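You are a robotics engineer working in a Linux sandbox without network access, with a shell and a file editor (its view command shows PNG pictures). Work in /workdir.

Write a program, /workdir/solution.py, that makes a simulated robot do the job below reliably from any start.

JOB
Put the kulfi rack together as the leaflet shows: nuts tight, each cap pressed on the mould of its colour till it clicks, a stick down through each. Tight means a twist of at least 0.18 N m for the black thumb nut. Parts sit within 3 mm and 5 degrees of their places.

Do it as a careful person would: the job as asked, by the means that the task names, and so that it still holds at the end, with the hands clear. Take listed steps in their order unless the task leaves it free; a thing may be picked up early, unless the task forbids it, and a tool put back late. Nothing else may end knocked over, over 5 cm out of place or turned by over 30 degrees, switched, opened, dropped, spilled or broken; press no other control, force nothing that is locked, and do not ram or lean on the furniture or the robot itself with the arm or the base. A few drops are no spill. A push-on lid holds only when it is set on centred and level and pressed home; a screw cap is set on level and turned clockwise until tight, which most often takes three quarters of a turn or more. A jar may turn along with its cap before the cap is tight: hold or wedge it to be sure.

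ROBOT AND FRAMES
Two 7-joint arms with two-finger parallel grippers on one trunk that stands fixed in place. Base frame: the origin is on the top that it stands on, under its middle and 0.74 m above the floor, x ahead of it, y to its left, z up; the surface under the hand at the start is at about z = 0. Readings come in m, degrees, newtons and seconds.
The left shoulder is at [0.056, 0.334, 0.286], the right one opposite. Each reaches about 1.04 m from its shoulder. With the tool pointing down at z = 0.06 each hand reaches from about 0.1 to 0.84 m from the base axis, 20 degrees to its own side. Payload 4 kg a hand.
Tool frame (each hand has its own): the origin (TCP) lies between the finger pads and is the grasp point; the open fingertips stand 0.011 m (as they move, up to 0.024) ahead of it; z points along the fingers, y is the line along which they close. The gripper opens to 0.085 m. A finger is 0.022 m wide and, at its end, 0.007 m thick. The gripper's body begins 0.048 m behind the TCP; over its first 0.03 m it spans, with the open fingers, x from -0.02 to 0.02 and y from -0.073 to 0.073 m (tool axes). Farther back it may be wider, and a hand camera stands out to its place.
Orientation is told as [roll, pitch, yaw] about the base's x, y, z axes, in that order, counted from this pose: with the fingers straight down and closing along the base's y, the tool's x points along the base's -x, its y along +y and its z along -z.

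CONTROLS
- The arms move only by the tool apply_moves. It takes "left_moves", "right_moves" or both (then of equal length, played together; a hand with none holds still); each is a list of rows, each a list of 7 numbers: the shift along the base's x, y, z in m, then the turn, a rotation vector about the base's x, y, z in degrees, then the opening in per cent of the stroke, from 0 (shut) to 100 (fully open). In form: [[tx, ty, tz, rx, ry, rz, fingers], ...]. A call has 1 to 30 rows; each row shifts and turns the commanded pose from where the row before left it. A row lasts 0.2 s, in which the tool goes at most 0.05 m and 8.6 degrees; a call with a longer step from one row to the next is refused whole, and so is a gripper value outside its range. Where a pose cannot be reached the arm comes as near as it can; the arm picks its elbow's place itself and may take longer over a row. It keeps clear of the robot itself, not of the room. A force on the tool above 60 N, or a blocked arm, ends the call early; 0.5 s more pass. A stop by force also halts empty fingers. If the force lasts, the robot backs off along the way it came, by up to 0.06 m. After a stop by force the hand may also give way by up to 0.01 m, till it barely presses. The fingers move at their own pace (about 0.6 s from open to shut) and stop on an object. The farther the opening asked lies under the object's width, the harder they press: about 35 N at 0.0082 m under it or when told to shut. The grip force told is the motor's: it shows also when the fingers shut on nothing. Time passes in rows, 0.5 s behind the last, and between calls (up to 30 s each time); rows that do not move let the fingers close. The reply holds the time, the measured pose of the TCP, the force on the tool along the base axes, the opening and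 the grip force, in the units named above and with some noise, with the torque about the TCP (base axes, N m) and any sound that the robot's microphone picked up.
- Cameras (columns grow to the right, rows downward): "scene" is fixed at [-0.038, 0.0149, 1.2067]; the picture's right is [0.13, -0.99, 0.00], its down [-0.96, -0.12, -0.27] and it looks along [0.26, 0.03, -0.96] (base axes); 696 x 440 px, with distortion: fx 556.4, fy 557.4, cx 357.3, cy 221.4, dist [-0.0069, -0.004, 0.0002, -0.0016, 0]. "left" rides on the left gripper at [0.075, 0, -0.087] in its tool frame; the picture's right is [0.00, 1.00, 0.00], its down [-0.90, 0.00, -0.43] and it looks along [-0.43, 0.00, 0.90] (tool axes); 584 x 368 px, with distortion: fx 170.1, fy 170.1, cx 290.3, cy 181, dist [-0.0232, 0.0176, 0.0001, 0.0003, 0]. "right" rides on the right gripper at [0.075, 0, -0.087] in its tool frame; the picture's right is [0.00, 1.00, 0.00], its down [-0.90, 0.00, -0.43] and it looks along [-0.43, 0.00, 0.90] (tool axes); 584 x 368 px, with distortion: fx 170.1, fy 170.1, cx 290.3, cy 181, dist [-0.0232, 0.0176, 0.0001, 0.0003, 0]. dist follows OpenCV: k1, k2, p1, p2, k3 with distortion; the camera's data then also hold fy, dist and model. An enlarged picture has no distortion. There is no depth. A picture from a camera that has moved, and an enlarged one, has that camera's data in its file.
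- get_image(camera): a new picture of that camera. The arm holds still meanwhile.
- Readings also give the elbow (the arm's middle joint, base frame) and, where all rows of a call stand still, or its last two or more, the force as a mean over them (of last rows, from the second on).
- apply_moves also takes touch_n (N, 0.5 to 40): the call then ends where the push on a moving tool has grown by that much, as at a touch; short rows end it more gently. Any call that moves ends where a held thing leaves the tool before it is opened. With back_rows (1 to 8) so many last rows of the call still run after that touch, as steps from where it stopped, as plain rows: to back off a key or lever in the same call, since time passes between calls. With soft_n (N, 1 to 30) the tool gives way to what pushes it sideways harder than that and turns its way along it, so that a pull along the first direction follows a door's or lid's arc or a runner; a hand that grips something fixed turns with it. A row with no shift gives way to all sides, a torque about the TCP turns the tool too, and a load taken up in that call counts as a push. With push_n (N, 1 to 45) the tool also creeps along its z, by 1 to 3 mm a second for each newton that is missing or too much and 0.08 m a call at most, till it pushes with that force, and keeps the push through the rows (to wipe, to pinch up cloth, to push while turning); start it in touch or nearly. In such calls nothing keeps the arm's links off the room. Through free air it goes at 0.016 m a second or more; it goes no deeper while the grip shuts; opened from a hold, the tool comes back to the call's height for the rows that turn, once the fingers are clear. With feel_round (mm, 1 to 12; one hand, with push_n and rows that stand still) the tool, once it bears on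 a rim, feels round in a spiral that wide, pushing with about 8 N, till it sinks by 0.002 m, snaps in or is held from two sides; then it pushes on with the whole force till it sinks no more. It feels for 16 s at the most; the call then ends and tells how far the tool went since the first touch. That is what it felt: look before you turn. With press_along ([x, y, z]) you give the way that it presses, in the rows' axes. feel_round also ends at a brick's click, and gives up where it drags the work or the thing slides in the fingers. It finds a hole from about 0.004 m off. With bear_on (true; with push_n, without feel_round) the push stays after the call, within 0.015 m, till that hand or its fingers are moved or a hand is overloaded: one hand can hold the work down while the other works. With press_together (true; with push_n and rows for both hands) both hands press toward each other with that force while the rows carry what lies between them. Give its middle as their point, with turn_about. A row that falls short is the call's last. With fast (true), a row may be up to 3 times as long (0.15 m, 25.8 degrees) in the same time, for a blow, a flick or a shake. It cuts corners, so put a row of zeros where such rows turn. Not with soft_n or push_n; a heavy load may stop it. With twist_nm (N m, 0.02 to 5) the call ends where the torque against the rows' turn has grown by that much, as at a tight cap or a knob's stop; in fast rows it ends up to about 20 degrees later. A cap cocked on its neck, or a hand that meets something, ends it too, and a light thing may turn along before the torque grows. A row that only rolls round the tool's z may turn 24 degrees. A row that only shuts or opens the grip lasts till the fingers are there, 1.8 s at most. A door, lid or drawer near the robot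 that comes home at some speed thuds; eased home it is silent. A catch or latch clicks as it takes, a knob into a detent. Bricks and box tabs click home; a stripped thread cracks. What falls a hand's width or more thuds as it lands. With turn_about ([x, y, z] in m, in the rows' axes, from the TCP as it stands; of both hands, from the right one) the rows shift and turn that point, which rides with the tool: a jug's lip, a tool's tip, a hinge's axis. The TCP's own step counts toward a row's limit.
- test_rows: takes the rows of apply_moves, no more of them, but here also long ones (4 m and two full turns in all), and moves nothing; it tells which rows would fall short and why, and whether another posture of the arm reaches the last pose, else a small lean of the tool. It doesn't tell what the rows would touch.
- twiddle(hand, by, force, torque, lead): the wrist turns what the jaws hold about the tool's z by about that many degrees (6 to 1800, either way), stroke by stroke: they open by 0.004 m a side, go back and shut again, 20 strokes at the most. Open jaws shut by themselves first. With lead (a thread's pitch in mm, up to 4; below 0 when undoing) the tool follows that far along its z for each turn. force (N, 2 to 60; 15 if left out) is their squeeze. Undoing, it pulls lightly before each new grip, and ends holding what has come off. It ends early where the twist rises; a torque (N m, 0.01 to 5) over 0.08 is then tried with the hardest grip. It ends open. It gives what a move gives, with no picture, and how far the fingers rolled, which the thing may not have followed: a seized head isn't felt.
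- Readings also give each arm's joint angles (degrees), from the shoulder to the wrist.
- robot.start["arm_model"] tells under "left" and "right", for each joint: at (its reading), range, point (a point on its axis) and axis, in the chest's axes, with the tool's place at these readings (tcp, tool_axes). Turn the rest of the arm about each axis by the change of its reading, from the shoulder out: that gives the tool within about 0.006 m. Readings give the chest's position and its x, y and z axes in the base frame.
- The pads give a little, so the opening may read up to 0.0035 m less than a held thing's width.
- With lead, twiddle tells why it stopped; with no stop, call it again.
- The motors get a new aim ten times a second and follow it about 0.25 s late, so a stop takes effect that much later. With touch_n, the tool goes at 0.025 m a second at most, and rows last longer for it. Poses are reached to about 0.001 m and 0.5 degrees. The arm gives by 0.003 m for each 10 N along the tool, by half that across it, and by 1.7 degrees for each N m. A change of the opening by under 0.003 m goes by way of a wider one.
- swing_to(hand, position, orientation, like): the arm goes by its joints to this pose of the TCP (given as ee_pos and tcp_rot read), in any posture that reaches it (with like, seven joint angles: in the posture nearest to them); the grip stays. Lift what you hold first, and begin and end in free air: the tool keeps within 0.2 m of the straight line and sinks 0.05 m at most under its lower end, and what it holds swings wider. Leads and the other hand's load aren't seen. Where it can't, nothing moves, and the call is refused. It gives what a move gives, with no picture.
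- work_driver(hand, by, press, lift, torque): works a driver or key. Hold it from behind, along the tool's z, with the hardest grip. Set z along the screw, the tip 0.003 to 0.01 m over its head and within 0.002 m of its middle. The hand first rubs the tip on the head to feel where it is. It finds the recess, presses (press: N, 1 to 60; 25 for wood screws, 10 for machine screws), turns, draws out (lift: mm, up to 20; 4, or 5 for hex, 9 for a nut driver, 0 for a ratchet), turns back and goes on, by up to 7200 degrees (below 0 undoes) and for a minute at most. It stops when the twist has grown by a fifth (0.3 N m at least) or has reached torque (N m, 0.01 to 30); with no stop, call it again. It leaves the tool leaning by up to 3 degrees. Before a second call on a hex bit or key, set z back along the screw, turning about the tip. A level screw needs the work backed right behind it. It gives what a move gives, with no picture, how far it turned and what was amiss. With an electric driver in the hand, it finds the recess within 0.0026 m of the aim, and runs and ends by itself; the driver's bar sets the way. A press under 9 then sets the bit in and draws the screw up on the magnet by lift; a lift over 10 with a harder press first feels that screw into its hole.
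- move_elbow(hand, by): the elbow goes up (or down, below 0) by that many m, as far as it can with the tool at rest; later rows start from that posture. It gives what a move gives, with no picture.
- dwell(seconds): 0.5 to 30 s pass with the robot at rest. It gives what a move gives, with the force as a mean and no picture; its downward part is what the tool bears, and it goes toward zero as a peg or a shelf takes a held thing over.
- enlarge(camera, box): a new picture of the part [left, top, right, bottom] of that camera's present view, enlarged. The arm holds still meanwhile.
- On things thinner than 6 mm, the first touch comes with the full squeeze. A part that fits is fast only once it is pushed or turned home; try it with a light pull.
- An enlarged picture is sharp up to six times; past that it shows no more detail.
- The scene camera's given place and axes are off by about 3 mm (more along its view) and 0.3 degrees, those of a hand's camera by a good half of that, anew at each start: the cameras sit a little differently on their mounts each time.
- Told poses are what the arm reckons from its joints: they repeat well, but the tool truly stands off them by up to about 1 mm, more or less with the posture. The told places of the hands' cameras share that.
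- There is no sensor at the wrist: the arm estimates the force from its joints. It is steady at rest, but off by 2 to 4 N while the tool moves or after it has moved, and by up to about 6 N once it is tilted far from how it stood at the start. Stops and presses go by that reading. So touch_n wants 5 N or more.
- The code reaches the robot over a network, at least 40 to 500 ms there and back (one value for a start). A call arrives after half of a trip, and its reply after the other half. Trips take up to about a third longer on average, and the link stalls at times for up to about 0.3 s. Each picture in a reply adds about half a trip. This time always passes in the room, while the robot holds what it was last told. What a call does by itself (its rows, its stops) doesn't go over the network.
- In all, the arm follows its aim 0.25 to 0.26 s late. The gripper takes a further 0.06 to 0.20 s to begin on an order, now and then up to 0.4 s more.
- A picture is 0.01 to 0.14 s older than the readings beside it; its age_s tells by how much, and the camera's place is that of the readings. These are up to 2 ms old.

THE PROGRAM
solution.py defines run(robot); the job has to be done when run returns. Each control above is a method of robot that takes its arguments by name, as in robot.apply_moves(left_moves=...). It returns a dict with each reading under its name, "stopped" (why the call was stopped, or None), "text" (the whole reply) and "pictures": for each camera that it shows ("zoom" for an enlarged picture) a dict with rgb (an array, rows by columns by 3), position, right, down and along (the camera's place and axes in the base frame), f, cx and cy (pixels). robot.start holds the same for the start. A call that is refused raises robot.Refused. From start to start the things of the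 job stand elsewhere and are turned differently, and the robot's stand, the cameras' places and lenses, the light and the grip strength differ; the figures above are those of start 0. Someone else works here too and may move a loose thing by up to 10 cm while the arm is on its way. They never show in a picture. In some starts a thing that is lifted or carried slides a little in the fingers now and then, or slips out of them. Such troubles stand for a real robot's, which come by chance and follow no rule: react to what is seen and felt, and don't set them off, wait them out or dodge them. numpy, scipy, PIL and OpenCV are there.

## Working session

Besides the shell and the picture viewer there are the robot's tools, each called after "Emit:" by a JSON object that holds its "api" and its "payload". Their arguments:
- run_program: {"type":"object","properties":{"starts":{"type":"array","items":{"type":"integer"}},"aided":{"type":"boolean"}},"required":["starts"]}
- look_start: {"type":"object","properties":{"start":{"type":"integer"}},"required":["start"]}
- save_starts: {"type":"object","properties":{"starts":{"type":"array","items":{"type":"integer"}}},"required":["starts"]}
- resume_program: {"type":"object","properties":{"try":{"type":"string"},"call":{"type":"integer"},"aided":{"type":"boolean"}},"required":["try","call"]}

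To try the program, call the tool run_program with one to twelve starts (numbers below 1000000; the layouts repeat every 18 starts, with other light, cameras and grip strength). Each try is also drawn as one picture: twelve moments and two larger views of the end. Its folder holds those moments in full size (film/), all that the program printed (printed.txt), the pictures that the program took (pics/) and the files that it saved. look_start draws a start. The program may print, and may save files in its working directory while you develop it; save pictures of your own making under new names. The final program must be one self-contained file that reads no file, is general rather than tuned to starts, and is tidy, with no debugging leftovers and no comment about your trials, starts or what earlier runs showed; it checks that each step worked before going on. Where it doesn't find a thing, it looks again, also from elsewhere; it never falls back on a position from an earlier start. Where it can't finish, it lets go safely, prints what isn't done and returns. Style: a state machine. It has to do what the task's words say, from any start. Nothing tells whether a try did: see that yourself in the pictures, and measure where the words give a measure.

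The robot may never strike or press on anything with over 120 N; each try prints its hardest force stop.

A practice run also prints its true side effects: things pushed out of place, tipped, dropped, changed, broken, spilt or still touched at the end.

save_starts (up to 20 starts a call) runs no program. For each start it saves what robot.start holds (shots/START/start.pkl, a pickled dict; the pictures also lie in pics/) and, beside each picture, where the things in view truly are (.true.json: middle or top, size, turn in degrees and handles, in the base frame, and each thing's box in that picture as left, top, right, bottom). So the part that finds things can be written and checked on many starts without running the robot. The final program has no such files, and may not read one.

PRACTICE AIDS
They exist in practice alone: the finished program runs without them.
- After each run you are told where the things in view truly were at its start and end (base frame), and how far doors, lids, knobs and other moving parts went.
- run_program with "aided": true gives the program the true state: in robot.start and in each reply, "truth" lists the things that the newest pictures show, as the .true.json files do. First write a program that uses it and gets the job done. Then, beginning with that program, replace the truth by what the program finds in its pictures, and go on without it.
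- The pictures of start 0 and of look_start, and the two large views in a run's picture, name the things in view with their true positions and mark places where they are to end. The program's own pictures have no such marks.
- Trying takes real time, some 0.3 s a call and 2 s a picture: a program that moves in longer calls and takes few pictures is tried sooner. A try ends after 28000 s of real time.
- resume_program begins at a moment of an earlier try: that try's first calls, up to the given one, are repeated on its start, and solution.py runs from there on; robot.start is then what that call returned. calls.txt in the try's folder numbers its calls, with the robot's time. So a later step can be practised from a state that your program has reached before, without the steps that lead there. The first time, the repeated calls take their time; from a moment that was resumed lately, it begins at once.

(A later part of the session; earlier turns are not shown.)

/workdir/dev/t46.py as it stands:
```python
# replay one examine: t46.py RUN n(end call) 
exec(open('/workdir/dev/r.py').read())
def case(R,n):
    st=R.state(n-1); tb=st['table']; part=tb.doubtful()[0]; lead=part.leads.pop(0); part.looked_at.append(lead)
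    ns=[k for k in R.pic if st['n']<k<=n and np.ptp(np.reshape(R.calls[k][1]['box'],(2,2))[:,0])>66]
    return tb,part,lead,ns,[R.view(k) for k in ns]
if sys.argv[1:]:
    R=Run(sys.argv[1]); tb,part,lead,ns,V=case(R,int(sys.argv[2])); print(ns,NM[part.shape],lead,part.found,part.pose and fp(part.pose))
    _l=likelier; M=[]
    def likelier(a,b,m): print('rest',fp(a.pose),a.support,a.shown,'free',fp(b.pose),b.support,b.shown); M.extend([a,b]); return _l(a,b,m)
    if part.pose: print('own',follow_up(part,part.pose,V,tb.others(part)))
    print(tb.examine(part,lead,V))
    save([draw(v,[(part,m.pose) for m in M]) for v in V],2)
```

```bash
cd /workdir; cat src/70_job.py
```

```text
# ----------------------------------------------------------------------------------------------- the job

MOST_TRIES, MOST_SURVEYS, MOST_SETBACKS = 16, 4, 80  # the first two hold for each seat
FIRM, LIGHT = 8 * MM, 3.5 * MM  # how far under a part's width the fingers are told to close
PITCH, THREAD = 1 * MM, 6 * MM  # of the studs: a nut starts this far above its place
TIGHT = 0.23                    # N m
SLIDE = 20 * MM                 # how far a stick may have slid down in the fingers unnoticed
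# Where a hand looks over its side of the table: x, y and yaw as for the left one. The second round is from elsewhere.
STATIONS = ([(0.3, y, 90) for y in (0.58, 0.39, 0.2, 0.01)],
            [(0.1, 0.62, 270), (0.33, 0.66, 270), (0.33, 0.42, 270), (0.33, 0.18, 270), (0.18, 0.1, 200)])


class Step(Enum):
    PREPARE = auto()
    SURVEY = auto()
    INSPECT = auto()
    CHOOSE = auto()
    REACH = auto()
    GRASP = auto()
    CARRY = auto()
    AIM = auto()
    INSERT = auto()
    SCREW = auto()
    TIGHTEN = auto()
    PRESS = auto()
    SET_DOWN = auto()
    RELEASE = auto()
    VERIFY = auto()
    RECOVER = auto()
    REDIRECT = auto()
    FINISH = auto()
    DONE = auto()


FASTENINGS = {NUT: Step.SCREW, CAP: Step.PRESS}


@dataclass
class Effort:
    """What has been done about the seat that is being filled."""
    tries: int = 0
    surveys: int = 0
    presses: int = 0
    misses: int = 0    # how often the part has missed its seat since it was taken
    turned: float = 0  # how far a nut has been run down
    shunned: list = field(default_factory=list)  # the arms and tool poses of the moves that went wrong


class Job:
    """A state machine: each step is a method that does its part, checks it, and names the next step."""

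    def __init__(self, robot):
        self.link = Link(robot)
        self.arms = {side: Arm(self.link, side) for side in SIDES}
        self.table = Table()
        self.effort = Effort()
        self.move = None
        self.laden = False

    def run(self):
        step, setbacks = Step.PREPARE, 0
        while step is not Step.DONE:
            try:
                step = getattr(self, step.name.lower())()
            except TROUBLES as trouble:
                print(f"{step.name.lower()}: {trouble}")
                setbacks += 1
                step = Step.RECOVER if setbacks < MOST_SETBACKS else Step.FINISH

    @property
    def seat(self):
        """The first empty seat in the leaflet's order."""
        return next((seat for seat in self.table.seats if not seat.part), None)

    @property
    def arm(self):
        return self.arms[self.move.side]

    @property
    def target(self):
        """The tool pose that has the held part where it is to go."""
        move = self.move
        return off_the_floor(self.hand_for(move.spot or self.table.goal(self.seat), move.place), move.hold.width, 0)

    @property
    def clicked(self):
        return self.seat.shape is CAP and any(sound in self.link.heard for sound in ("snap", "click"))

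    def tick_off(self, seat, part):
        self.table.fill(seat, part)
        self.effort, self.link.heard = Effort(), ""

    # ------------------------------------------------------------------------------------------ moving

    def hand_for(self, pose, like):
        return hand_pose(self.move.part.shape, pose, self.move.grip, like)

    def space(self, arm):
        if self.laden and arm is self.arm:
            part = self.move.part
            return Space(self.table, arm.side, self.move.hold.width, [part], (part.shape, self.move.grip))
        return Space(self.table, arm.side, arm.opening)

    def finger_room(self):
        """The room that the hand has with its fingers open round the part."""
        return Space(self.table, self.move.side, self.move.hold.width + OPEN_BY, [self.move.part])

    def travel(self, arm, goal):
        legs = self.space(arm).route(arm.pose, goal)
        if legs is None and not self.laden:
            self.park(arm)
            legs = self.space(arm).route(arm.pose, goal)
        if legs is None:
            raise Setback(f"the {arm.side} arm has no clear way")
        arm.follow(legs)

    def rise(self, arm):
        """Lifts the hand straight up, out from among the things."""
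        arm.go(self.space(arm).above(arm.pose))

    def park(self, arm):
        rest = rest_pose(arm.side)
        if rows_needed(arm.pose, rest) > 1 and not arm.tangled:
            with suppress(Setback):
                arm.follow(self.space(arm).route(arm.pose, rest) or [])
        if rows_needed(arm.pose, rest) > 1 or arm.tangled or arm.elbow_offset > 0.05:
            arm.withdraw()

    def make_way_for(self, arm):
        for other in self.arms.values():
            if other is not arm or other.tangled:
                self.park(other)

    def tour(self, arm, stations):
        """Takes the open hand to each of the poses that it has a clear way to, and yields there."""
        arm.opening = STROKE
        for station in stations:
            legs = self.space(arm).route(arm.pose, station)
            if legs is not None:
                arm.follow(legs)
                arm.true_camera()
                yield

    def check_grip(self):
        if not self.arm.holding:
            raise Setback(f"the {self.seat.name} is not in the fingers")

    def stroke_arc(self):
        return max(SHORTEST_ARC, self.finger_room().free_arc(self.move.place))

    def stroke_made(self):
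        """How far the hand has turned clockwise from where a stroke begins."""
        return wrap(self.move.place.yaw - self.arm.pose.yaw - LONGEST_ARC / 2) + LONGEST_ARC / 2

    def turn_back(self):
        """Lets go of the nut and turns back to where a stroke begins."""
        arm = self.arm
        arm.play(arm.rows_opening(self.move.hold.width + 10 * MM) + arm.rows_screwing(-self.stroke_made()))

    def grip_nut(self, opening):
        """Takes the nut anew for a stroke, square and centred."""
        arm, move = self.arm, self.move
        self.turn_back()
        move.grip = grip_on(move.hold, move.lean)
        arm.play(arm.rows_along([[self.hand_for(move.part.pose, arm.pose)]]) + arm.rows_opening(opening))
        self.check_grip()

    # ----------------------------------------------------------------------------------------- looking

    def view_of(self, thing):
        return self.arm.view(thing.pose(thing.shape.skin))

    def sight(self, thing, views, name, start=None):
        if not self.table.track(thing, views, start or thing.pose):
            raise Setback(f"the {name} is not where it was expected")

    def sight_part(self):
        """Looks closely at the part to be taken, and brings the grasp up to date."""
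        table, move, part = self.table, self.move, self.move.part
        self.sight(part, [self.view_of(part)], self.seat.name)
        if part.shape is STICK and table.hole_at(part.pose):
            # A stick leans a little in its hole. It is taken right over its foot, which is the end that has to be known.
            tray = table.trays[1]
            table.track(tray, [self.view_of(tray)], tray.pose)
            part.pose = table.hole_at(part.pose) or part.pose
        move.pick = off_the_floor(self.hand_for(part.pose, move.pick), move.hold.width, table.floor(move.pick.p))

    def sight_load(self, *also):
        """Measures how the part lies in the fingers, in a view that takes in these points too."""
        self.check_grip()
        move, part, tool = self.move, self.move.part, self.arm.pose
        pivot, start = tool @ Pose(Z * (fingertip(move.hold.width) - 5 * MM)), tool @ move.grip
        view = self.arm.view(np.vstack([start(part.shape.corners), start(ring(28, 0)), *also]))
        if part.shape is STICK:
            match = fit(part, start, [view], (0.5, 2.5, 0.5), (0.3, 0.3, 0.3), frame=pivot)
            if abs(self.table.rack.pose.local(start.p)[1]) > 0.05:
                match.pose = swung_stick(view, match.pose, pivot, 0 if self.effort.misses else SLIDE)
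        else:
            match = likelier(fit(part, start, [view], (4, 2.5, 1), (0.5, 30 * part.shape.radius, 0.5), frame=pivot),
                             fit(part, start, [view], (12, 2.5, 14), (1, 25, 1), frame=pivot))
        if match.support > SEEN:
            move.grip = tool.inverse @ match.pose
        part.pose = tool @ move.grip
        return view

    def sight_seat(self):
        """Looks at the held part and at the rack, of which a hand that leans far with a stick sees too little."""
        seat, rack = self.seat, self.table.rack
        close = self.sight_load(self.table.goal(seat).shifted(Z * seat.entry)(np.vstack([ring(28, 0), ring(28, -20)])))
        if seat.shape is not STICK or self.move.lean > -30:
            self.sight(rack, [close, self.view_of(rack)], "rack")
        return close

    # ------------------------------------------------------------------------------------------- steps

    def prepare(self):
        """Brings both hands to their resting places, and trues their cameras."""
        for arm in sorted(self.arms.values(), key=lambda arm: -abs(arm.pose.p[1])):
            arm.withdraw()
            arm.true_camera()
        return Step.SURVEY

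    def survey(self):
        """Looks over the whole table with both hands."""
        if self.effort.surveys == MOST_SURVEYS:
            return Step.FINISH
        stations = STATIONS[self.effort.surveys % 2]
        self.effort.surveys += 1
        views = []
        for arm in sorted(self.arms.values(), key=lambda arm: abs(arm.pose.p[1])):
            sign = SIDES[arm.side]
            poses = [Pose([x, y * sign, 0.25], hand_axes(yaw * sign)) for x, y, yaw in stations]
            views += [arm.view() for _ in self.tour(arm, poses)]
            self.park(arm)
        self.table.review(views)
        return Step.CHOOSE

    def inspect(self):
        """Looks from several sides at a place where a part may have fallen."""
        part = self.table.doubtful()[0]
        lead = part.leads.pop(0)
        part.looked_at.append(lead)
        stations = {arm: Space(self.table, side, STROKE).viewpoints(lead) for side, arm in self.arms.items()}
        arm = max(stations, key=lambda arm: len(stations[arm]) - norm(arm.pose.p - lead))
        self.make_way_for(arm)
        surroundings = np.vstack([ring(part.shape.radius / MM + 50, z) for z in (0, 60)]) + lead * (1, 1, 0)
        views = [arm.view(surroundings) for _ in self.tour(arm, stations[arm])]
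        if views and self.table.examine(part, lead, views) and part.shape not in FASTENINGS:
            for seat in self.table.open_seats(part):
                if sits(part, self.table.goal(seat)):
                    self.tick_off(seat, part)
        return Step.CHOOSE

    def choose(self):
        """Plans the move of a part to the next seat."""
        if not self.seat or self.effort.tries >= MOST_TRIES:
            return Step.FINISH
        if not self.table.rack.found:
            return Step.SURVEY
        if self.table.doubtful():
            return Step.INSPECT
        goal, parts = self.table.goal(self.seat), self.table.loose_for(self.seat)
        for part in sorted((part for part in parts if part.found), key=lambda part: norm(part.pose.p - goal.p)):
            planner, stays = Planner(self.table, part, self.effort.shunned), self.table.wants_fastening(self.seat, part)
            move = planner.best_move(part.pose, goal, seating=True) if stays else planner.move_to(goal)
            if move:
                self.move, part.pose = move, move.source
                self.effort.tries += 1
                return Step.REACH
        return Step.SURVEY

    def reach(self):
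        """Brings the open fingers down round the part, looking twice on the way."""
        move, arm = self.move, self.arm
        self.make_way_for(arm)
        arm.opening = move.hold.width + OPEN_BY
        self.travel(arm, self.space(arm).above(move.pick))
        if self.table.review([arm.view()], near=move.pick.p):
            return Step.CHOOSE
        self.sight_part()
        arm.approach(move.pick.shifted(Z * (move.hold.bite + 15 * MM)))
        self.sight_part()
        arm.settle(move.pick.shifted(Z * (move.hold.bite + 5 * MM)), MM)
        if not arm.sink(move.pick.p[2], 3 * MM):
            raise Setback(f"the fingers met something over the {self.seat.name}")
        arm.settle(move.pick, 0.6 * MM)
        if move.part.shape is STICK and move.part.pose.tilt > 60:
            arm.lower(move.pick.p[2] - 4 * MM, MM)  # a lying stick can only be taken with the fingertips on the floor
        return Step.GRASP

    def grasp(self):
        """Closes the fingers and lifts the part, unless it is on its seat already and only wants fastening."""
        move, arm, seat = self.move, self.arm, self.seat
        arm.set_fingers(move.hold.width - FIRM)
        if not arm.holding or abs(arm.reading("width") - move.hold.width) > 3 * MM:
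            raise Setback(f"the fingers have missed the {seat.name}")
        move.grip = arm.pose.inverse @ self.hand_for(move.part.pose, move.pick) @ move.grip
        move.grip.p[1] = 0
        if self.table.wants_fastening(seat, move.part):
            return FASTENINGS[seat.shape]
        self.laden, self.effort.turned, self.effort.misses = True, 0, 0
        out = self.table.way_out(move.part)
        if out.any():
            arm.play(arm.rows_along([[arm.pose.shifted(out + Z * MM)]], 4 * MM))
        arm.play(arm.rows_along([[arm.pose.shifted(Z * 12 * MM)], [self.space(arm).above(move.pick.shifted(out))]]))
        return Step.CARRY

    def carry(self):
        """Brings the part over the place where it is to go."""
        self.check_grip()
        self.travel(self.arm, self.space(self.arm).above(self.target, self.seat.entry))
        self.check_grip()
        return Step.SET_DOWN if self.move.spot else Step.AIM

    def aim(self):
        """Measures the part and its seat with the same camera, from near by."""
        arm, seat = self.arm, self.seat
        if seat.shape in (GUIDE, STICK):
            # The guide hides the base, and a stick's tip shows badly over a cap, so the hand steps aside to look.
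            space = self.space(arm)
            asides = [arm.pose.shifted(self.table.rack.pose.R @ Y * by) for by in (-0.09, 0.09, -0.06, 0.06)]
            asides.sort(key=lambda pose: -space.gap(pose))
            self.travel(arm, next((pose for pose in asides if space.route(arm.pose, pose)), arm.pose))
        self.sight_seat()
        if self.finger_room().cost(self.target, seat.shape is NUT) == np.inf:
            raise Setback(f"the hand has no room to put in the {seat.name}")
        if seat.shape in (GUIDE, STICK):
            self.travel(arm, self.space(arm).above(self.target, seat.entry))
        if seat.shape is GUIDE:
            self.sight_load()
        else:
            arm.approach(self.target.shifted(Z * (seat.entry + 18 * MM)))
            close = self.sight_seat()
            if seat.on:
                self.sight(seat.on.part, [close], seat.on.name, self.table.goal(seat.on))
        return Step.INSERT

    def insert(self):
        """Lowers the part into its seat, feeling round for the opening if it stops short."""
        arm, move, seat, target = self.arm, self.move, self.seat, self.target
        if seat.shape is STICK:
            # One that keeps missing is tried to either side, the ways it can swing in the grip.
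            target = target.shifted(np.cross(target.R @ Y, Z) * (0, 0, 4, -4, 7, -7)[self.effort.misses % 6] * MM)
        self.link.heard = ""
        arm.settle(target.shifted(Z * (seat.entry + 3 * MM)), 0.35 * MM if seat.shape in (GUIDE, NUT) else 0.6 * MM)
        self.check_grip()
        home = target.p[2] + THREAD * (seat.shape is NUT)
        allowed = max(2.5 * MM, seat.entry / 5, 5 * MM * (seat.shape is CAP))
        if seat.entry > 0.02:
            arm.lower(home + 6 * MM, 4.5 * MM)
        for spiral in (0,) if seat.shape is STICK else (0, 0, 3):
            if spiral:
                arm.play([arm.row()] * 2, push_n=8, feel_round=spiral, press_along=[0, 0, -1])
            arm.lower(home - 2.5 * MM, 1.5 * MM)
            if self.clicked or arm.pose.p[2] - home < allowed:
                return FASTENINGS.get(seat.shape, Step.RELEASE)
        self.effort.misses += 1
        if seat.shape is STICK:
            # Its tip stands on the cap, which tells how far it has slid.
            slid = (arm.pose @ move.grip).p[2] - seat.on.part.pose(2 * CAP.middle)[2]
            move.grip = move.grip @ Pose(-Z * max(0, slid))
        raise Setback(f"the {seat.name} does not go down into its seat")

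    def screw(self):
        """Starts the nut on its thread and runs it down in a light grip, which slips once the nut is home."""
        arm, effort, nut = self.arm, self.effort, self.move.part
        nut.pose, self.laden = Pose((arm.pose @ self.move.grip).p), False
        arc, home = self.stroke_arc(), self.table.goal(self.seat).p[2]
        if not effort.turned:
            count = int(np.clip(arc - self.stroke_made(), 8, 120) / 8)
            arm.play([arm.row((0, 0, 0, 0, 0, -8))] * count, push_n=5, turn_about=(nut.pose.p - arm.pose.p).tolist())
            effort.turned = 8 * count
        while effort.turned < 1.1 * 360 * THREAD / PITCH:
            nut.pose = nut.pose.at_height(max(home, nut.pose.p[2] - PITCH * arc / 360))
            self.grip_nut(self.move.hold.width - LIGHT)
            arm.play(arm.rows_screwing(arc), twist_nm=2 * TIGHT)
            effort.turned += max(30, self.stroke_made())
        return Step.TIGHTEN

    def tighten(self):
        """Turns the nut on in the hardest grip until the twist is felt in two strokes running."""
        arm, felt = self.arm, 0
        for _ in range(16):
            self.grip_nut(0)
            felt = felt + 1 if arm.play(arm.rows_screwing(SHORTEST_ARC, 8), twist_nm=TIGHT) else 0
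            # The twist is felt only roughly, so the stroke goes on to twice as much, or until the fingers slip.
            arm.play(arm.rows_screwing(SHORTEST_ARC + 10 - self.stroke_made(), 4.5), twist_nm=2 * TIGHT)
            if felt == 2:
                self.turn_back()
                return Step.RELEASE
        self.effort.turned = 0
        raise Setback(f"the {self.seat.name} does not come tight")

    def press(self):
        """Presses the cap on, harder each time, until it clicks."""
        self.effort.presses += 1
        self.laden = False
        for force in (12, 20, 30):
            self.arm.play([self.arm.row()] * 3, push_n=force, press_along=[0, 0, -1])
            if self.clicked:
                break
        return Step.RELEASE

    def set_down(self):
        """Stands the part on a free spot of the table."""
        self.sight_load()
        self.arm.approach(self.target.shifted(Z * 15 * MM))
        if not self.arm.sink(self.target.p[2] - MM, 5 * MM):
            raise Setback("the spot on the table is not free")
        return Step.RELEASE

    def release(self):
        """Opens the fingers and lifts them clear."""
        arm, move = self.arm, self.move
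        move.part.pose, self.laden = arm.pose @ move.grip, False
        arm.set_fingers(move.hold.width + OPEN_BY)
        self.rise(arm)
        if move.spot and move.spot.tilt + move.source.tilt > 10:
            move.part.leads = [move.part.middle]
        return Step.CHOOSE if move.spot else Step.VERIFY

    def verify(self):
        """Checks that the part sits in its place: a cap by its click, and all else by looking."""
        table, seat, part = self.table, self.seat, self.move.part
        if not self.clicked:
            views = [self.arm.view(table.goal(seat)(part.shape.corners))]
            if seat.shape is not GUIDE:
                self.sight(table.rack, views + [self.view_of(table.rack)], "rack")
            self.sight(part, views, seat.name, table.goal(seat))
            if not sits(part, table.goal(seat)):
                self.effort.turned = 0
                raise Setback(f"the {seat.name} does not sit in its place")
            # A cap that sits right down after three hard presses has clicked unheard.
            if seat.shape is CAP and self.effort.presses < 3:
                raise Setback(f"the {seat.name} has not clicked")
        self.tick_off(seat, part)
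        return Step.CHOOSE

    def recover(self):
        """Lifts the hand clear and looks round."""
        if not (self.move and self.seat):
            return Step.SURVEY
        arm, move = self.arm, self.move
        self.effort.shunned += [(arm.side, move.pick), (arm.side, move.place)]
        if self.clicked:
            return Step.RELEASE
        if self.laden:
            move.part.pose = arm.pose @ move.grip
            self.laden = move.part.found = arm.holding
        if not self.laden:
            move.part.leads = [move.part.middle]
            arm.set_fingers(max(move.hold.width, arm.reading("width") * arm.holding) + OPEN_BY)
        with suppress(Setback):
            self.rise(arm)
        if self.laden:
            self.sight_load()
        self.table.review([arm.view()], near=arm.pose.p, held=move.part if self.laden else None)
        return Step.REDIRECT if self.laden else Step.CHOOSE

    def redirect(self):
        """Plans anew for a part that is still held. One that can stand is put down now and then, to be taken afresh."""
        effort = self.effort
        effort.tries += 1
        again = self.table.rack.found and effort.tries < MOST_TRIES and (effort.tries % 3 or self.seat.shape is STICK)
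        planner = Planner(self.table, self.move.part, effort.shunned)
        move = planner.redirect(self.move, self.table.goal(self.seat) if again else None)
        if move and effort.tries < MOST_TRIES + 3:
            self.move = move
            return Step.CARRY
        self.put_down_here()
        return Step.SURVEY

    def put_down_here(self):
        """Lowers the held part until it rests on whatever is under it, and lets go."""
        self.arm.lower(0, 3 * MM)
        self.release()

    def finish(self):
        """Puts down what is still held, takes the hands away and tells what is left undone."""
        with suppress(*TROUBLES):
            if self.laden:
                self.put_down_here()
        for arm in self.arms.values():
            with suppress(*TROUBLES):
                self.park(arm)
        undone = [seat.name for seat in self.table.seats if not seat.part]
        print("Not done: " + ", ".join(undone) if undone else "The kulfi rack is put together.")
        return Step.DONE


def run(robot):
    Job(robot).run()
```

```bash
cd /workdir; cat dev/t48.py; cat dev/build.sh; cat dev/r.py | head -60; cat dev/t50.py; cat dev/p2.py; nproc; ps aux | grep -v grep | grep -E "t48|bash_jobs" | cut -c1-250
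```

```text
# examine regression on aided practice runs: t48.py half tag MOUNT POSTURE
import sys; A=sys.argv[1:]; sys.argv=sys.argv[:1]
exec(open('/workdir/dev/t46.py').read()); import re
cv2.setNumThreads(1); MOUNT_ERROR,POSTURE_ERROR=map(float,A[2:4])
_l=likelier; M=[]
def likelier(a,b,m=.1): M[:]=[a,b]; return _l(a,b,m)
def kind(n): return GUIDE if 'guide' in n else NUT if 'nut' in n else STICK if 'stick' in n else CAP if 'cap' in n else MOULD if 'mould' in n else None
out=[]; k=0
for d in sorted(glob.glob('/workdir/runs/033*')+glob.glob('/workdir/runs/041*')):
    b=os.path.basename(d); done=[]
    try: R=Run(b)
    except Exception: continue
    for line in open(d+'/log.txt'):
        m=re.match(r'\s+#(\d+) examine (\d)v',line)
        if not m or m[2]=='0': continue
        n=int(m[1])
        try: tb,part,lead,ns,V=case(R,n)
        except Exception as e: print('skip',b,n,repr(e)[:60]); continue
        if not V or any(norm(lead-l)<.01 and s is part.shape for l,s in done): continue
        done.append((lead,part.shape)); k+=1
        if k%2!=int(A[0]): continue
        T=[t for j in ns for t in R.truth(j) if kind(t['name']) is part.shape and (part.shape not in (CAP,MOULD) or part.look in t['name']) and all(norm(o.middle-t['centre'])>.012 for o in tb.others(part) if o.shape is part.shape)]
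        t=min(T,key=lambda t:norm((lead-t['centre'])[:2]),default=None)
        r=tb.examine(part,lead,V)
        out.append(dict(run=b,n=n,shape=NM[part.shape],lead=lead,true=t and (np.array(t['centre']),t.get('tilt')),found=r and (part.middle,part.pose.tilt),M=[(m.pose(part.shape.middle),m.pose.tilt,m.support) for m in M]))
        pickle.dump(out,open(f'/tmp/ex_{A[1]}_{A[0]}.pkl','wb'))
#!/bin/bash
# dev/build.sh            -> final program
# dev/build.sh dev [hook] -> with the logging wrapper and an optional hook file
cd /workdir
if [ -z "$1" ]; then cat src/*.py > solution.py; else shift; cat src/*.py dev/devmain.py "$@" > solution.py; fi
python -m py_compile solution.py && wc -l solution.py
# helpers for recorded runs
exec(open('/workdir/dev/v.py').read())
import io,zlib,json,os,base64
NM={v:k for k,v in list(globals().items()) if isinstance(v,Shape)}
def fp(p): return f"{np.round(p.p*1000,1)} yaw {p.yaw:.1f} tilt {p.tilt:.1f}"
class _U(pickle.Unpickler):
    def persistent_load(s,n): return globals()[n]
class Run:
    def __init__(s,d):
        s.d=glob.glob(f'/workdir/runs/*{d}')[-1]; s.calls={}; s.states=[]; f=open(s.d+'/rec.pkl','rb'); s.pic={}
        pics=sorted(glob.glob(s.d+'/pics/*_zoom.png'),key=lambda p:int(os.path.basename(p).split('_')[0]))
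        while True:
            try: n,name,kw,r=pickle.load(f)
            except Exception: break
            if name=='STATE': s.states.append((n,kw,r)); continue
            s.calls[n]=(name,kw,r)
            if name=='enlarge' and 'refused' not in r and len(s.pic)<len(pics): s.pic[n]=pics[len(s.pic)]
    def readings(s,n):
        while 'left_ee_pos' not in s.calls[n][2]: n-=1
        return s.calls[n][2]
    def state(s,n):
        k,name,b=[x for x in s.states if x[0]<=n][-1]; d,arms=_U(io.BytesIO(zlib.decompress(b))).load(); d['arms']=arms; d['step']=name; d['n']=k; return d
    def picture(s,n): return dict(s.calls[n][2]['pictures']['zoom'],rgb=cv2.imread(s.pic[n])[...,::-1])
    def side(s,n):
        kw=s.calls[n][1]; return kw.get('camera') or kw.get('hand') or ('left' if 'left_moves' in kw else 'right')
    def tool(s,n): return tool_pose(s.readings(n),s.side(n))
    def view(s,n,off=None):
        h=s.side(n); off=s.state(max(n,12))['arms'][h]['eye_offset'] if off is None else off
        return View(s.picture(n),h,Pose(s.tool(n).R@off)).without(robot_solids(s.readings(n),h))
    def truth(s,n):
        T=s.calls[n][2].get('truth') or []; return T['things'] if isinstance(T,dict) else T
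    def show(s,a,b):
        for n in range(a,b+1):
            name,kw,r=s.calls[n]; h=s.side(n)
            if name=='enlarge': print(n,'enlarge'); continue
            if 'refused' in r: print(n,name,r); continue
            rows=np.array(kw.get(h+'_moves',[[0]*7]))
            print(n,h[0],len(rows),(rows[:,:3].sum(0)*1e3).round(1),rows[:,3:6].sum(0).round(),round(rows[-1,6]),'->',fp(tool_pose(r,h)),np.round(r[h+'_joint angles']).astype(int),'F',r[h+'_contact_force'],r[h+'_width'],[l[:260] for l in r['text'].split('\n') if not l.startswith(('left','right','chest','t:'))] or '')
# collects all recorded stick drops (table state + true pose) into dev/sticks.pkl, and plots them
exec(open('/workdir/dev/r.py').read()); import re,ast
def kind(n): return GUIDE if 'guide' in n else NUT if 'nut' in n else STICK if 'stick' in n else CAP if 'cap' in n else MOULD if 'mould' in n else None
out=[]
for d in sorted(glob.glob('/workdir/runs/03[123]*')+glob.glob('/workdir/runs/04[1-9]*')):
    b=os.path.basename(d)
    if not os.path.exists(d+'/log.txt'): continue
    L=[l for l in open(d+'/log.txt') if '** COLLECT' in l]
    if not L: continue
    R=Run(b); S=[x for x in R.states if x[1]=='collect']
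    for l,(n,_,blob) in zip(L,S):
        if 'bamboo' not in l: continue
        t=ast.literal_eval(l[l.index('{'):]); st,_=_U(io.BytesIO(zlib.decompress(blob))).load(); tb=st['table']; part=st['move'].part
        things=[(NM[x.shape],x.look,x.pose.p,x.pose.R,x in tb.fitted()) for x in tb.things if x.pose and x is not part and (x.found or not x.shape.holds)]
        # the heading, from the pictures
        c=np.array(t['centre']); ns=[k for k in R.pic if n-9<k<n+12]; V=[R.view(k) for k in ns]
        V=[v for v in V if v.shows(c[None])[0]][:4]
        def at(h): Rm=turn(Z*h)@turn(Y*t['tilt']); return Pose(c-Rm@STICK.middle,Rm)
        ms=[(fit(part,at(h),V,(2,2,2),(1,1,1)).support if V else 0,h) for h in t['yaw']+np.array([0,90,180,270])]
        if max(ms)[0]<.4 and V and t['tilt']>10: ms+=[(fit(part,at(h),V[:2],(1,1,1),(0,0,4)).support,h) for h in range(0,360 if abs(t['tilt']-90)>3 else 180,6)]
        s,h=max(ms); p=at(h)
        print(len(out),b,n,t['centre'],t['tilt'],t['yaw'],h,round(s,2),flush=True); out.append((b,n,things,p.p,p.R,s))
pickle.dump(out,open('/workdir/dev/sticks.pkl','wb'))
# planner on random fallen parts: p2.py kind seed0 n
import sys; A=sys.argv[1:]; sys.argv=sys.argv[:1]
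exec(open('/workdir/dev/p1.py').read())
def fp(p): return f"{np.round(p.p*1000)} yaw {p.yaw:.0f} tilt {p.tilt:.0f}"
def case(kind,seed):
    rng=np.random.default_rng(seed); k=int(rng.integers(18)); tb=table_of(k)
    idx=rng.choice([i for i,s in enumerate(tb.seats) if NM[s.shape]==kind])
    for i,seat in enumerate(tb.seats):
        goal=tb.goal(seat); part=sorted(tb.loose_for(seat),key=lambda p:norm(p.pose.p-goal.p))[0]
        if i==idx: break
        tb.fill(seat,part)
    sh=part.shape; P=np.vstack([MOUNTS.skin]+[t.pose(t.shape.skin) for t in tb.others(part)]); tree=KDTree(P[P[:,2]<.1,:2])
    while 1:
        c=part.pose.p+(goal.p-part.pose.p)*np.clip(rng.uniform(-.3,1.2),0,1)+rng.normal(0,.05,3)
        pose=sh.resting(c[0],c[1],tb.floor(c),rng.uniform(0,360) if not sh.period else part.pose.yaw+rng.normal(0,25),rng.choice(sh.tilts[sh is STICK:]))
        if tree.query(pose(sh.skin)[:,:2])[0].min()>.002 and not tb.rack.spans(c) and not tb.groups[0][0].spans(c) and c[0]>0: break
    part.pose=pose; return k,tb,seat,part
def solve(tb,seat,part):
    s=''; goal=tb.goal(seat)
    for _ in range(5):
        m=Planner(tb,part,[]).move_to(goal)
        if not m: return False,s+' NONE'
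        s+=f" {m.side[0]}{m.lean}:{180-m.pick.tilt:.0f}/{180-m.place.tilt:.0f}c{m.cost:.0f}"
        if not m.spot: return True,s
        part.pose=m.spot; s+=f'>t{m.spot.tilt:.0f}'
    return False,s+' LOOP'
def plot(tb,part,pose):
    im=np.full((400,640,3),255,np.uint8); px=lambda P:np.c_[320-P[:,1]*450,370-P[:,0]*450].astype(int)
    for u in px(np.vstack([MOUNTS.skin]+[t.pose(t.shape.skin) for t in tb.others(part)])): cv2.circle(im,tuple(map(int,u)),0,(90,90,90))
    for u in px(pose(part.shape.skin)): cv2.circle(im,tuple(map(int,u)),1,(255,0,0),-1)
    return im
if __name__=='__main__' and A:
    ims=[]
    for seed in (range(int(A[1]),int(A[1])+int(A[2])) if A[1]!='l' else map(int,A[2:])):
        k,tb,seat,part=case(A[0],seed); t0=time.time(); p0=part.pose; ok,s=solve(tb,seat,part)
        print(A[0],seed,'L',k,np.round(p0(part.shape.middle)[:2]*1e3),f'h{heading(p0.axis):.0f} t{p0.tilt:.0f}',s,f'{time.time()-t0:.0f}s',flush=True)
        if not ok: ims.append(cv2.putText(plot(tb,part,p0),f'{seed} {seat.name}',(5,20),0,.6,(0,0,255)))
    if ims: save(ims[:9],3,f'/workdir/dev/g_{A[0]}.png')
2
```

```bash
cd /workdir; cat dev/v.py; cat dev/p1.py; cat dev/p5.py; cat dev/p6.py; cat dev/h_slip.py
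```

```text
import glob,pickle,time,sys
for f in sorted(glob.glob('/workdir/src/*.py')): exec(compile(open(f).read(),f,'exec'))
np.set_printoptions(precision=4,suppress=True,linewidth=200)
def load(f,off=None,cover=True):
    p=pickle.load(open(f,'rb')); st=p['state']
    cam=min(SIDES,key=lambda s:norm(tool_pose(st,s)(EYE.p)-p['position']))
    if p['position'][2]>.8: cam='scene'
    corr=Pose() if cam=='scene' or off is None else Pose(tool_pose(st,cam).R@off[cam])
    v=View(p,cam,corr).without(robot_solids(st,cam) if cover else ()); v.p=p; v.cam=cam; return v
def draw(view,items,scale=1,others=()):
    im=cv2.resize(np.uint8(view.rgb*255*(0.6+0.4*view.clear[...,None])+(1-view.clear[...,None])*[0,0,50]),None,fx=scale,fy=scale,interpolation=cv2.INTER_CUBIC)
    for t,pose in items:
        for v,pts,out in visible_edges(t,pose,[view],[o for o in others if o is not t]):
            for u in (v.project(pts)+.5)*scale-.5: cv2.circle(im,tuple(int(round(x)) for x in u),0,(255,0,0) if t.look not in('pink','orange') else (0,255,255),-1)
    return im
def save(ims,n=3,f='/workdir/dev/g.png'):
    h=max(i.shape[0] for i in ims); w=max(i.shape[1] for i in ims); W=np.zeros((h*((len(ims)+n-1)//n),w*min(n,len(ims)),3),np.uint8)
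    for k,i in enumerate(ims): W[k//n*h:k//n*h+i.shape[0],k%n*w:k%n*w+i.shape[1]]=i
    cv2.imwrite(f,W[...,::-1])
def offsets(d):
    off={}
    for h in SIDES:
        ps=[pickle.load(open(f'/workdir/runs/{d}/f_{h}100_{s}.pkl','rb')) for s in(-1,1)]
        off[h]=-fit(Thing(pads(ps[0]['state'][h+'_width']),'dark'),Pose(),[View(p,h,tool_pose(p['state'],h).inverse) for p in ps],(6,6,6),(0,0,0)).pose.p
    return off
def ortho(v,frame,z,hx,hy,res=.5,tick=20):
    xs=np.arange(-hx,hx,res); ys=np.arange(hy,-hy,-res); G=np.stack([*np.meshgrid(xs,ys),np.full((len(ys),len(xs)),z)],-1)*MM
    im=np.uint8(v.read(v.rgb,v.project(frame(G)))**.8*255).copy()
    for x in range(-hx//tick*tick,hx,tick):
        cv2.putText(im,str(x),(int((x+hx)/res),10),0,.33,(255,255,0))
        for y in range(-hy//tick*tick,hy,tick): cv2.drawMarker(im,(int((x+hx)/res),int((hy-y)/res)),(255,0,0),cv2.MARKER_CROSS,5)
    for y in range(-hy//tick*tick,hy,tick): cv2.putText(im,str(y),(0,int((hy-y)/res)),0,.33,(255,255,0))
    return im
# offline planning on true layouts
exec(open('/workdir/dev/v.py').read())
import json
NM={v:k for k,v in globals().items() if isinstance(v,Shape)}
def truth(k):
    T={}
    for kk in (k,k+18):
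      for f in glob.glob(f'/workdir/shots/{kk}/pics/*.true.json'):
        j=json.load(open(f)); j=j['things'] if isinstance(j,dict) else j
        for t in j:
            if kk==k or not any(t['name']==n and norm(np.subtract(c,t['centre']))<(.035 if 'stick' in n else .1 if 'nut' in n else 9) for n,c in T): T[t['name'],tuple(t['centre'])]=t
    return list(T.values())
def table_of(k):
    tb=Table()
    for nm,look,p,R in pickle.load(open('/workdir/dev/tables.pkl','rb'))[k]:
        th=[x for x in tb.things if NM[x.shape]==nm and x.look==look and not x.found][0]; th.pose=Pose(p,R); th.found=True
    for s,h in zip(tb.groups[-2],tb.holes()): tb.note(s,h)
    for t in truth(k):
        if 'nut' in t['name'] and all(norm(n.pose.p[:2]-t['centre'][:2])>.05 for n in tb.groups[-1] if n.found):
            for n in tb.groups[-1]:
                if not n.found: tb.note(n,flat(*t['centre'][:2],t['foot_top_z'][0]))
    return tb
if __name__=='__main__':
  for k in map(int,sys.argv[1:]):
    tb=table_of(k); out=[]; t0=time.time()
    for seat in tb.seats:
        goal=tb.goal(seat)
        parts=sorted([p for p in tb.loose_for(seat) if p.found],key=lambda p:norm(p.pose.p-goal.p))
        if not parts: out.append('?'); continue
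        part=parts[0]; s=NM[seat.shape][0]+':'
        for _ in range(2):
            m=Planner(tb,part,[]).move_to(goal)
            if not m: s+=f'NONE{part.pose.p[:2]}->{goal.p[:2]}'; break
            sp=Space(tb,m.side,m.hold.width+OPEN_BY)
            s+=f"{m.side[0]}{180-m.pick.tilt:.0f}/{m.cost:.0f}"+('' if sp.route(rest_pose(m.side),sp.above(m.pick)) is not None else 'NOWAY')
            if seat.shape is NUT and not m.spot: s+=f"a{Space(tb,m.side,m.hold.width+OPEN_BY,[part]).free_arc(m.place)}"
            if not m.spot: break
            part.pose=m.spot; s+='>'
        out.append(s); tb.fill(seat,part)
    print(k,f'{time.time()-t0:.0f}s',' '.join(out),flush=True)
# nominal planner on new layouts (things of layout k, stand of layout j, rack of layout i): p5.py seeds...
import sys; B=sys.argv[1:]; sys.argv=sys.argv[:1]
exec(open('/workdir/dev/p2.py').read().split("if __name__=='__main__' and A")[0])
def stand(tb): return np.r_[np.round((tb.trays[0].pose.p[:2]-(.34,.284))/.05)*.05,0]
def layout(seed):
    rng=np.random.default_rng(seed); feet=KDTree(MOUNTS.skin[MOUNTS.skin[:,2]<.11,:2])
    while 1:
        k,j=rng.integers(18,size=2); tb=table_of(k); d=stand(table_of(j))-stand(tb)
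        for t in tb.things: t.pose=t.pose.shifted(d)
        def clear(t,gap):
            pts=t.pose(t.shape.skin)[:,:2]
            return feet.query(pts)[0].min()>.008 and min(norm(t.pose.p[:2]-c) for c in [(0,0),(.06,.332),(.06,-.332)])>.06 and (gap is None or KDTree(np.vstack([o.pose(o.shape.skin) for o in tb.others(t)])[:,:2]).query(pts)[0].min()>gap and not tb.groups[0][0].spans(t.middle))
        # a new place for the rack
        old=tb.rack.pose
        for _ in range(30):
            tb.rack.pose=flat(*(old.p[:2]+rng.normal(0,.04,2)),0,old.yaw+rng.normal(0,20))
            if clear(tb.rack,.012) and not any(tb.rack.spans(o.middle) for o in tb.others(tb.rack)): break
        else: tb.rack.pose=old
        for t in tb.things:
            if t.shape in (NUT,MOULD,CAP):
                old=t.pose
                for _ in range(30):
                    c=old.p+np.r_[rng.normal(0,.04,2),0]; t.pose=flat(c[0],c[1],tb.floor(c))
                    if clear(t,.012) and not tb.rack.spans(c) and not tb.groups[1][1].spans(c) and c[0]<tb.wall()-.08 and c[0]>-.02 and abs(c[1])<.75 and all(norm(o.pose.p-t.pose.p)>.075 for o in tb.others(t) if o.shape in (NUT,MOULD,CAP)): break
                else: t.pose=old
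        if all(clear(t,None) for t in tb.things): return tb,k,j
if __name__=='__main__' and B:
  for seed in map(int,B):
    tb,k,j=layout(seed); out=[]; t0=time.time(); bad=False
    for seat in tb.seats:
        goal=tb.goal(seat)
        for part in sorted(tb.loose_for(seat),key=lambda p:norm(p.pose.p-goal.p)):
            p0=part.pose; ok,s=solve(tb,seat,part)
            if ok: break
        if not ok: bad=True; out.append(f'[{seat.name} {np.round(p0.p[:2]*1e3)}->{np.round(goal.p[:2]*1e3)}{s}]')
        elif '>' in s or seat.shape is GUIDE: out.append(NM[seat.shape][0]+s)
        tb.fill(seat,part)
    print(seed,'BAD' if bad else 'ok',k,j,f'{time.time()-t0:.0f}s',' '.join(out),flush=True)
# guide plans for near stands
import sys; C=sys.argv[1:]; sys.argv=sys.argv[:1]
exec(open('/workdir/dev/p5.py').read().split("if __name__=='__main__' and B")[0].replace('''split("if __name__=='__main__' and A")''','''split("if __name__=='__main__' and A")'''))
for dy in map(float,C):
  for k in (0,1,2,3,5,6,7,9,11,13,16,17):
    tb=table_of(k); d=np.array([-.1,dy,0])-stand(tb)
    for t in tb.things: t.pose=t.pose.shifted(d)
    seat=tb.seats[0]; part=tb.loose_for(seat)[0]; p=part.pose.p; ok,s=solve(tb,seat,part); print(dy,k,np.round(p[:2]*1e3),np.round(tb.rack.pose.p[:2]*1e3),s,flush=True)


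# ---- practice: drops every part once, skips the screwing, and gives up single seats
P_SLIP = {GUIDE: .5, NUT: .5, MOULD: .3, CAP: .3, STICK: .8}; COLLECT = False
class S: job = None; step = None; seat = None; when = None; rng = None; fallen = None; results = []
_get = Rec.__getattr__
def _getattr(s, name):
    f = _get(s, name)
    if name != 'apply_moves': return f
    def g(**kw):
        job = S.job
        if job and job.laden and S.when == S.step and len(kw) == 1 and (S.step != 'aim' or S.rng.random() < .6 or job.seat.shape is not STICK):
            (key, rows), = kw.items(); i = int(S.rng.integers(S.step == 'grasp', len(rows))); S.when = None
            wide = 100 * (job.move.hold.width + .012) / STROKE
            f(**{key: rows[:i] + [r[:6] + [wide] for r in (rows + [[0] * 7] * 2)[i:i + 3]]})
            r = dict(f(**{key: [[0] * 6 + rows[0][6:]]})); r['stopped'] = 'the held thing left the tool (practice)'
            S.fallen = job.move.part; S.results.append([job.seat.name, S.step, REC.n]); log('  ** SLIP', job.seat.name, S.step, i, len(rows))
            return r
        return f(**kw)
    return g
Rec.__getattr__ = _getattr
def _fallen(job, part):
    out = []
    for cam in ('scene', job.move.side):
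        T = job.link.call('get_image', camera=cam)['truth']; T = T['things'] if isinstance(T, dict) else T
        for t in T:
            n = t['name']; sh = GUIDE if 'guide' in n else NUT if 'nut' in n else STICK if 'stick' in n else CAP if 'cap' in n else MOULD if 'mould' in n else None
            if sh is part.shape and (sh not in (CAP, MOULD) or part.look in n) and all(norm(o.middle - t['centre']) > .015 for o in job.table.others(part) if o.shape is sh and o.pose.tilt < 10 and (o in job.table.fitted() or o in S.known)):
                out.append(t)
    return min(out, key=lambda t: norm(job.arm.pose.p - t['centre']), default=None)
def HOOK(job, name):
    S.job, S.step = job, name
    if S.rng is None: S.rng = np.random.default_rng(int(job.link.robot.start['pictures']['left']['rgb'].sum()) + SEED)
    if job.seat is not S.seat:
        if S.results and len(S.results[-1]) < 5 and S.seat and S.results[-1][0] == S.seat.name: S.results[-1].append(f'OK@{REC.n}' if S.seat.part else f'FAIL@{REC.n}'); log('  ** RESULT', *S.results[-1])
        S.seat = job.seat
        S.when = S.rng.choice(['grasp', 'carry', 'aim'], p=[.2, .6, .2]) if job.seat and S.rng.random() < P_SLIP[job.seat.shape] else None
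    if name == 'grasp': S.known = job.table.others(job.move.part)
    if name == 'choose' and S.fallen:
        part, S.fallen = S.fallen, None; t = _fallen(job, part); arm = job.arm; ns = []
        S.results[-1].append(t and f"{np.round(np.array(t['centre'])*1e3).astype(int)} t{t.get('tilt')}")
        if t and COLLECT:
            c = np.array(t['centre']); y0 = arm.pose.yaw; done = []
            for yaw in (0, 100, -100, 180, 50, -50):
                R = hand_axes(y0 + yaw); pose = Pose(np.r_[c[:2] + S.rng.normal(0, .02, 2), .21], R); sp = job.space(arm)
                if len(done) < 3 and all(abs(wrap(yaw - d)) > 70 for d in done) and sp.admits(pose, .02) and (legs := sp.route(arm.pose, pose)) is not None:
                    with suppress(Setback):
                        arm.follow(legs); arm.view(); arm.view(c + (part.shape.radius + .03) * np.array([X, -X, Y, -Y])); ns.append(REC.n); done.append(yaw)
        log('  ** COLLECT', ns, t); pickle.dump((REC.n, 'STATE', 'collect', dump_state(job)), REC.f)
    if name == 'screw':
        job.arm.play([job.arm.row((0, 0, 0, 0, 0, -8))] * int(min(job.stroke_arc(), 150) / 8), push_n=5, turn_about=((job.arm.pose @ job.move.grip).p - job.arm.pose.p).tolist())
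        job.release(); job.table.fill(job.seat, job.move.part); job.effort = Effort(); return Step.CHOOSE
    if name == 'survey' and job.effort.surveys == 2 or name == 'choose' and job.effort.tries >= 8: name = 'finish'
    if name == 'finish' and job.seat:
        if job.laden:
            with suppress(Setback): job.put_down_here()
        s = job.seat; job.laden = False; job.effort = Effort()
        gone = [x for x in job.table.seats if not x.part and (x is s or s.shape in (MOULD, CAP) and s.look in x.name or s.shape is GUIDE and x.shape is NUT)]
        job.table.seats = [x for x in job.table.seats if x not in gone]
        return Step.CHOOSE
_print0 = _print
def _print(*a, **k):
    if 'end' not in k:
        for r in S.results: _print0(*r)
        _print0(*a)
SEED = 5
def print(*a, **k):
    if 'file' in k: _print0(*a, **k)
```

```bash
cd /workdir; ls /tmp/bash_jobs.*/ -t | head -5
```

```text
260fb3be6c59
```

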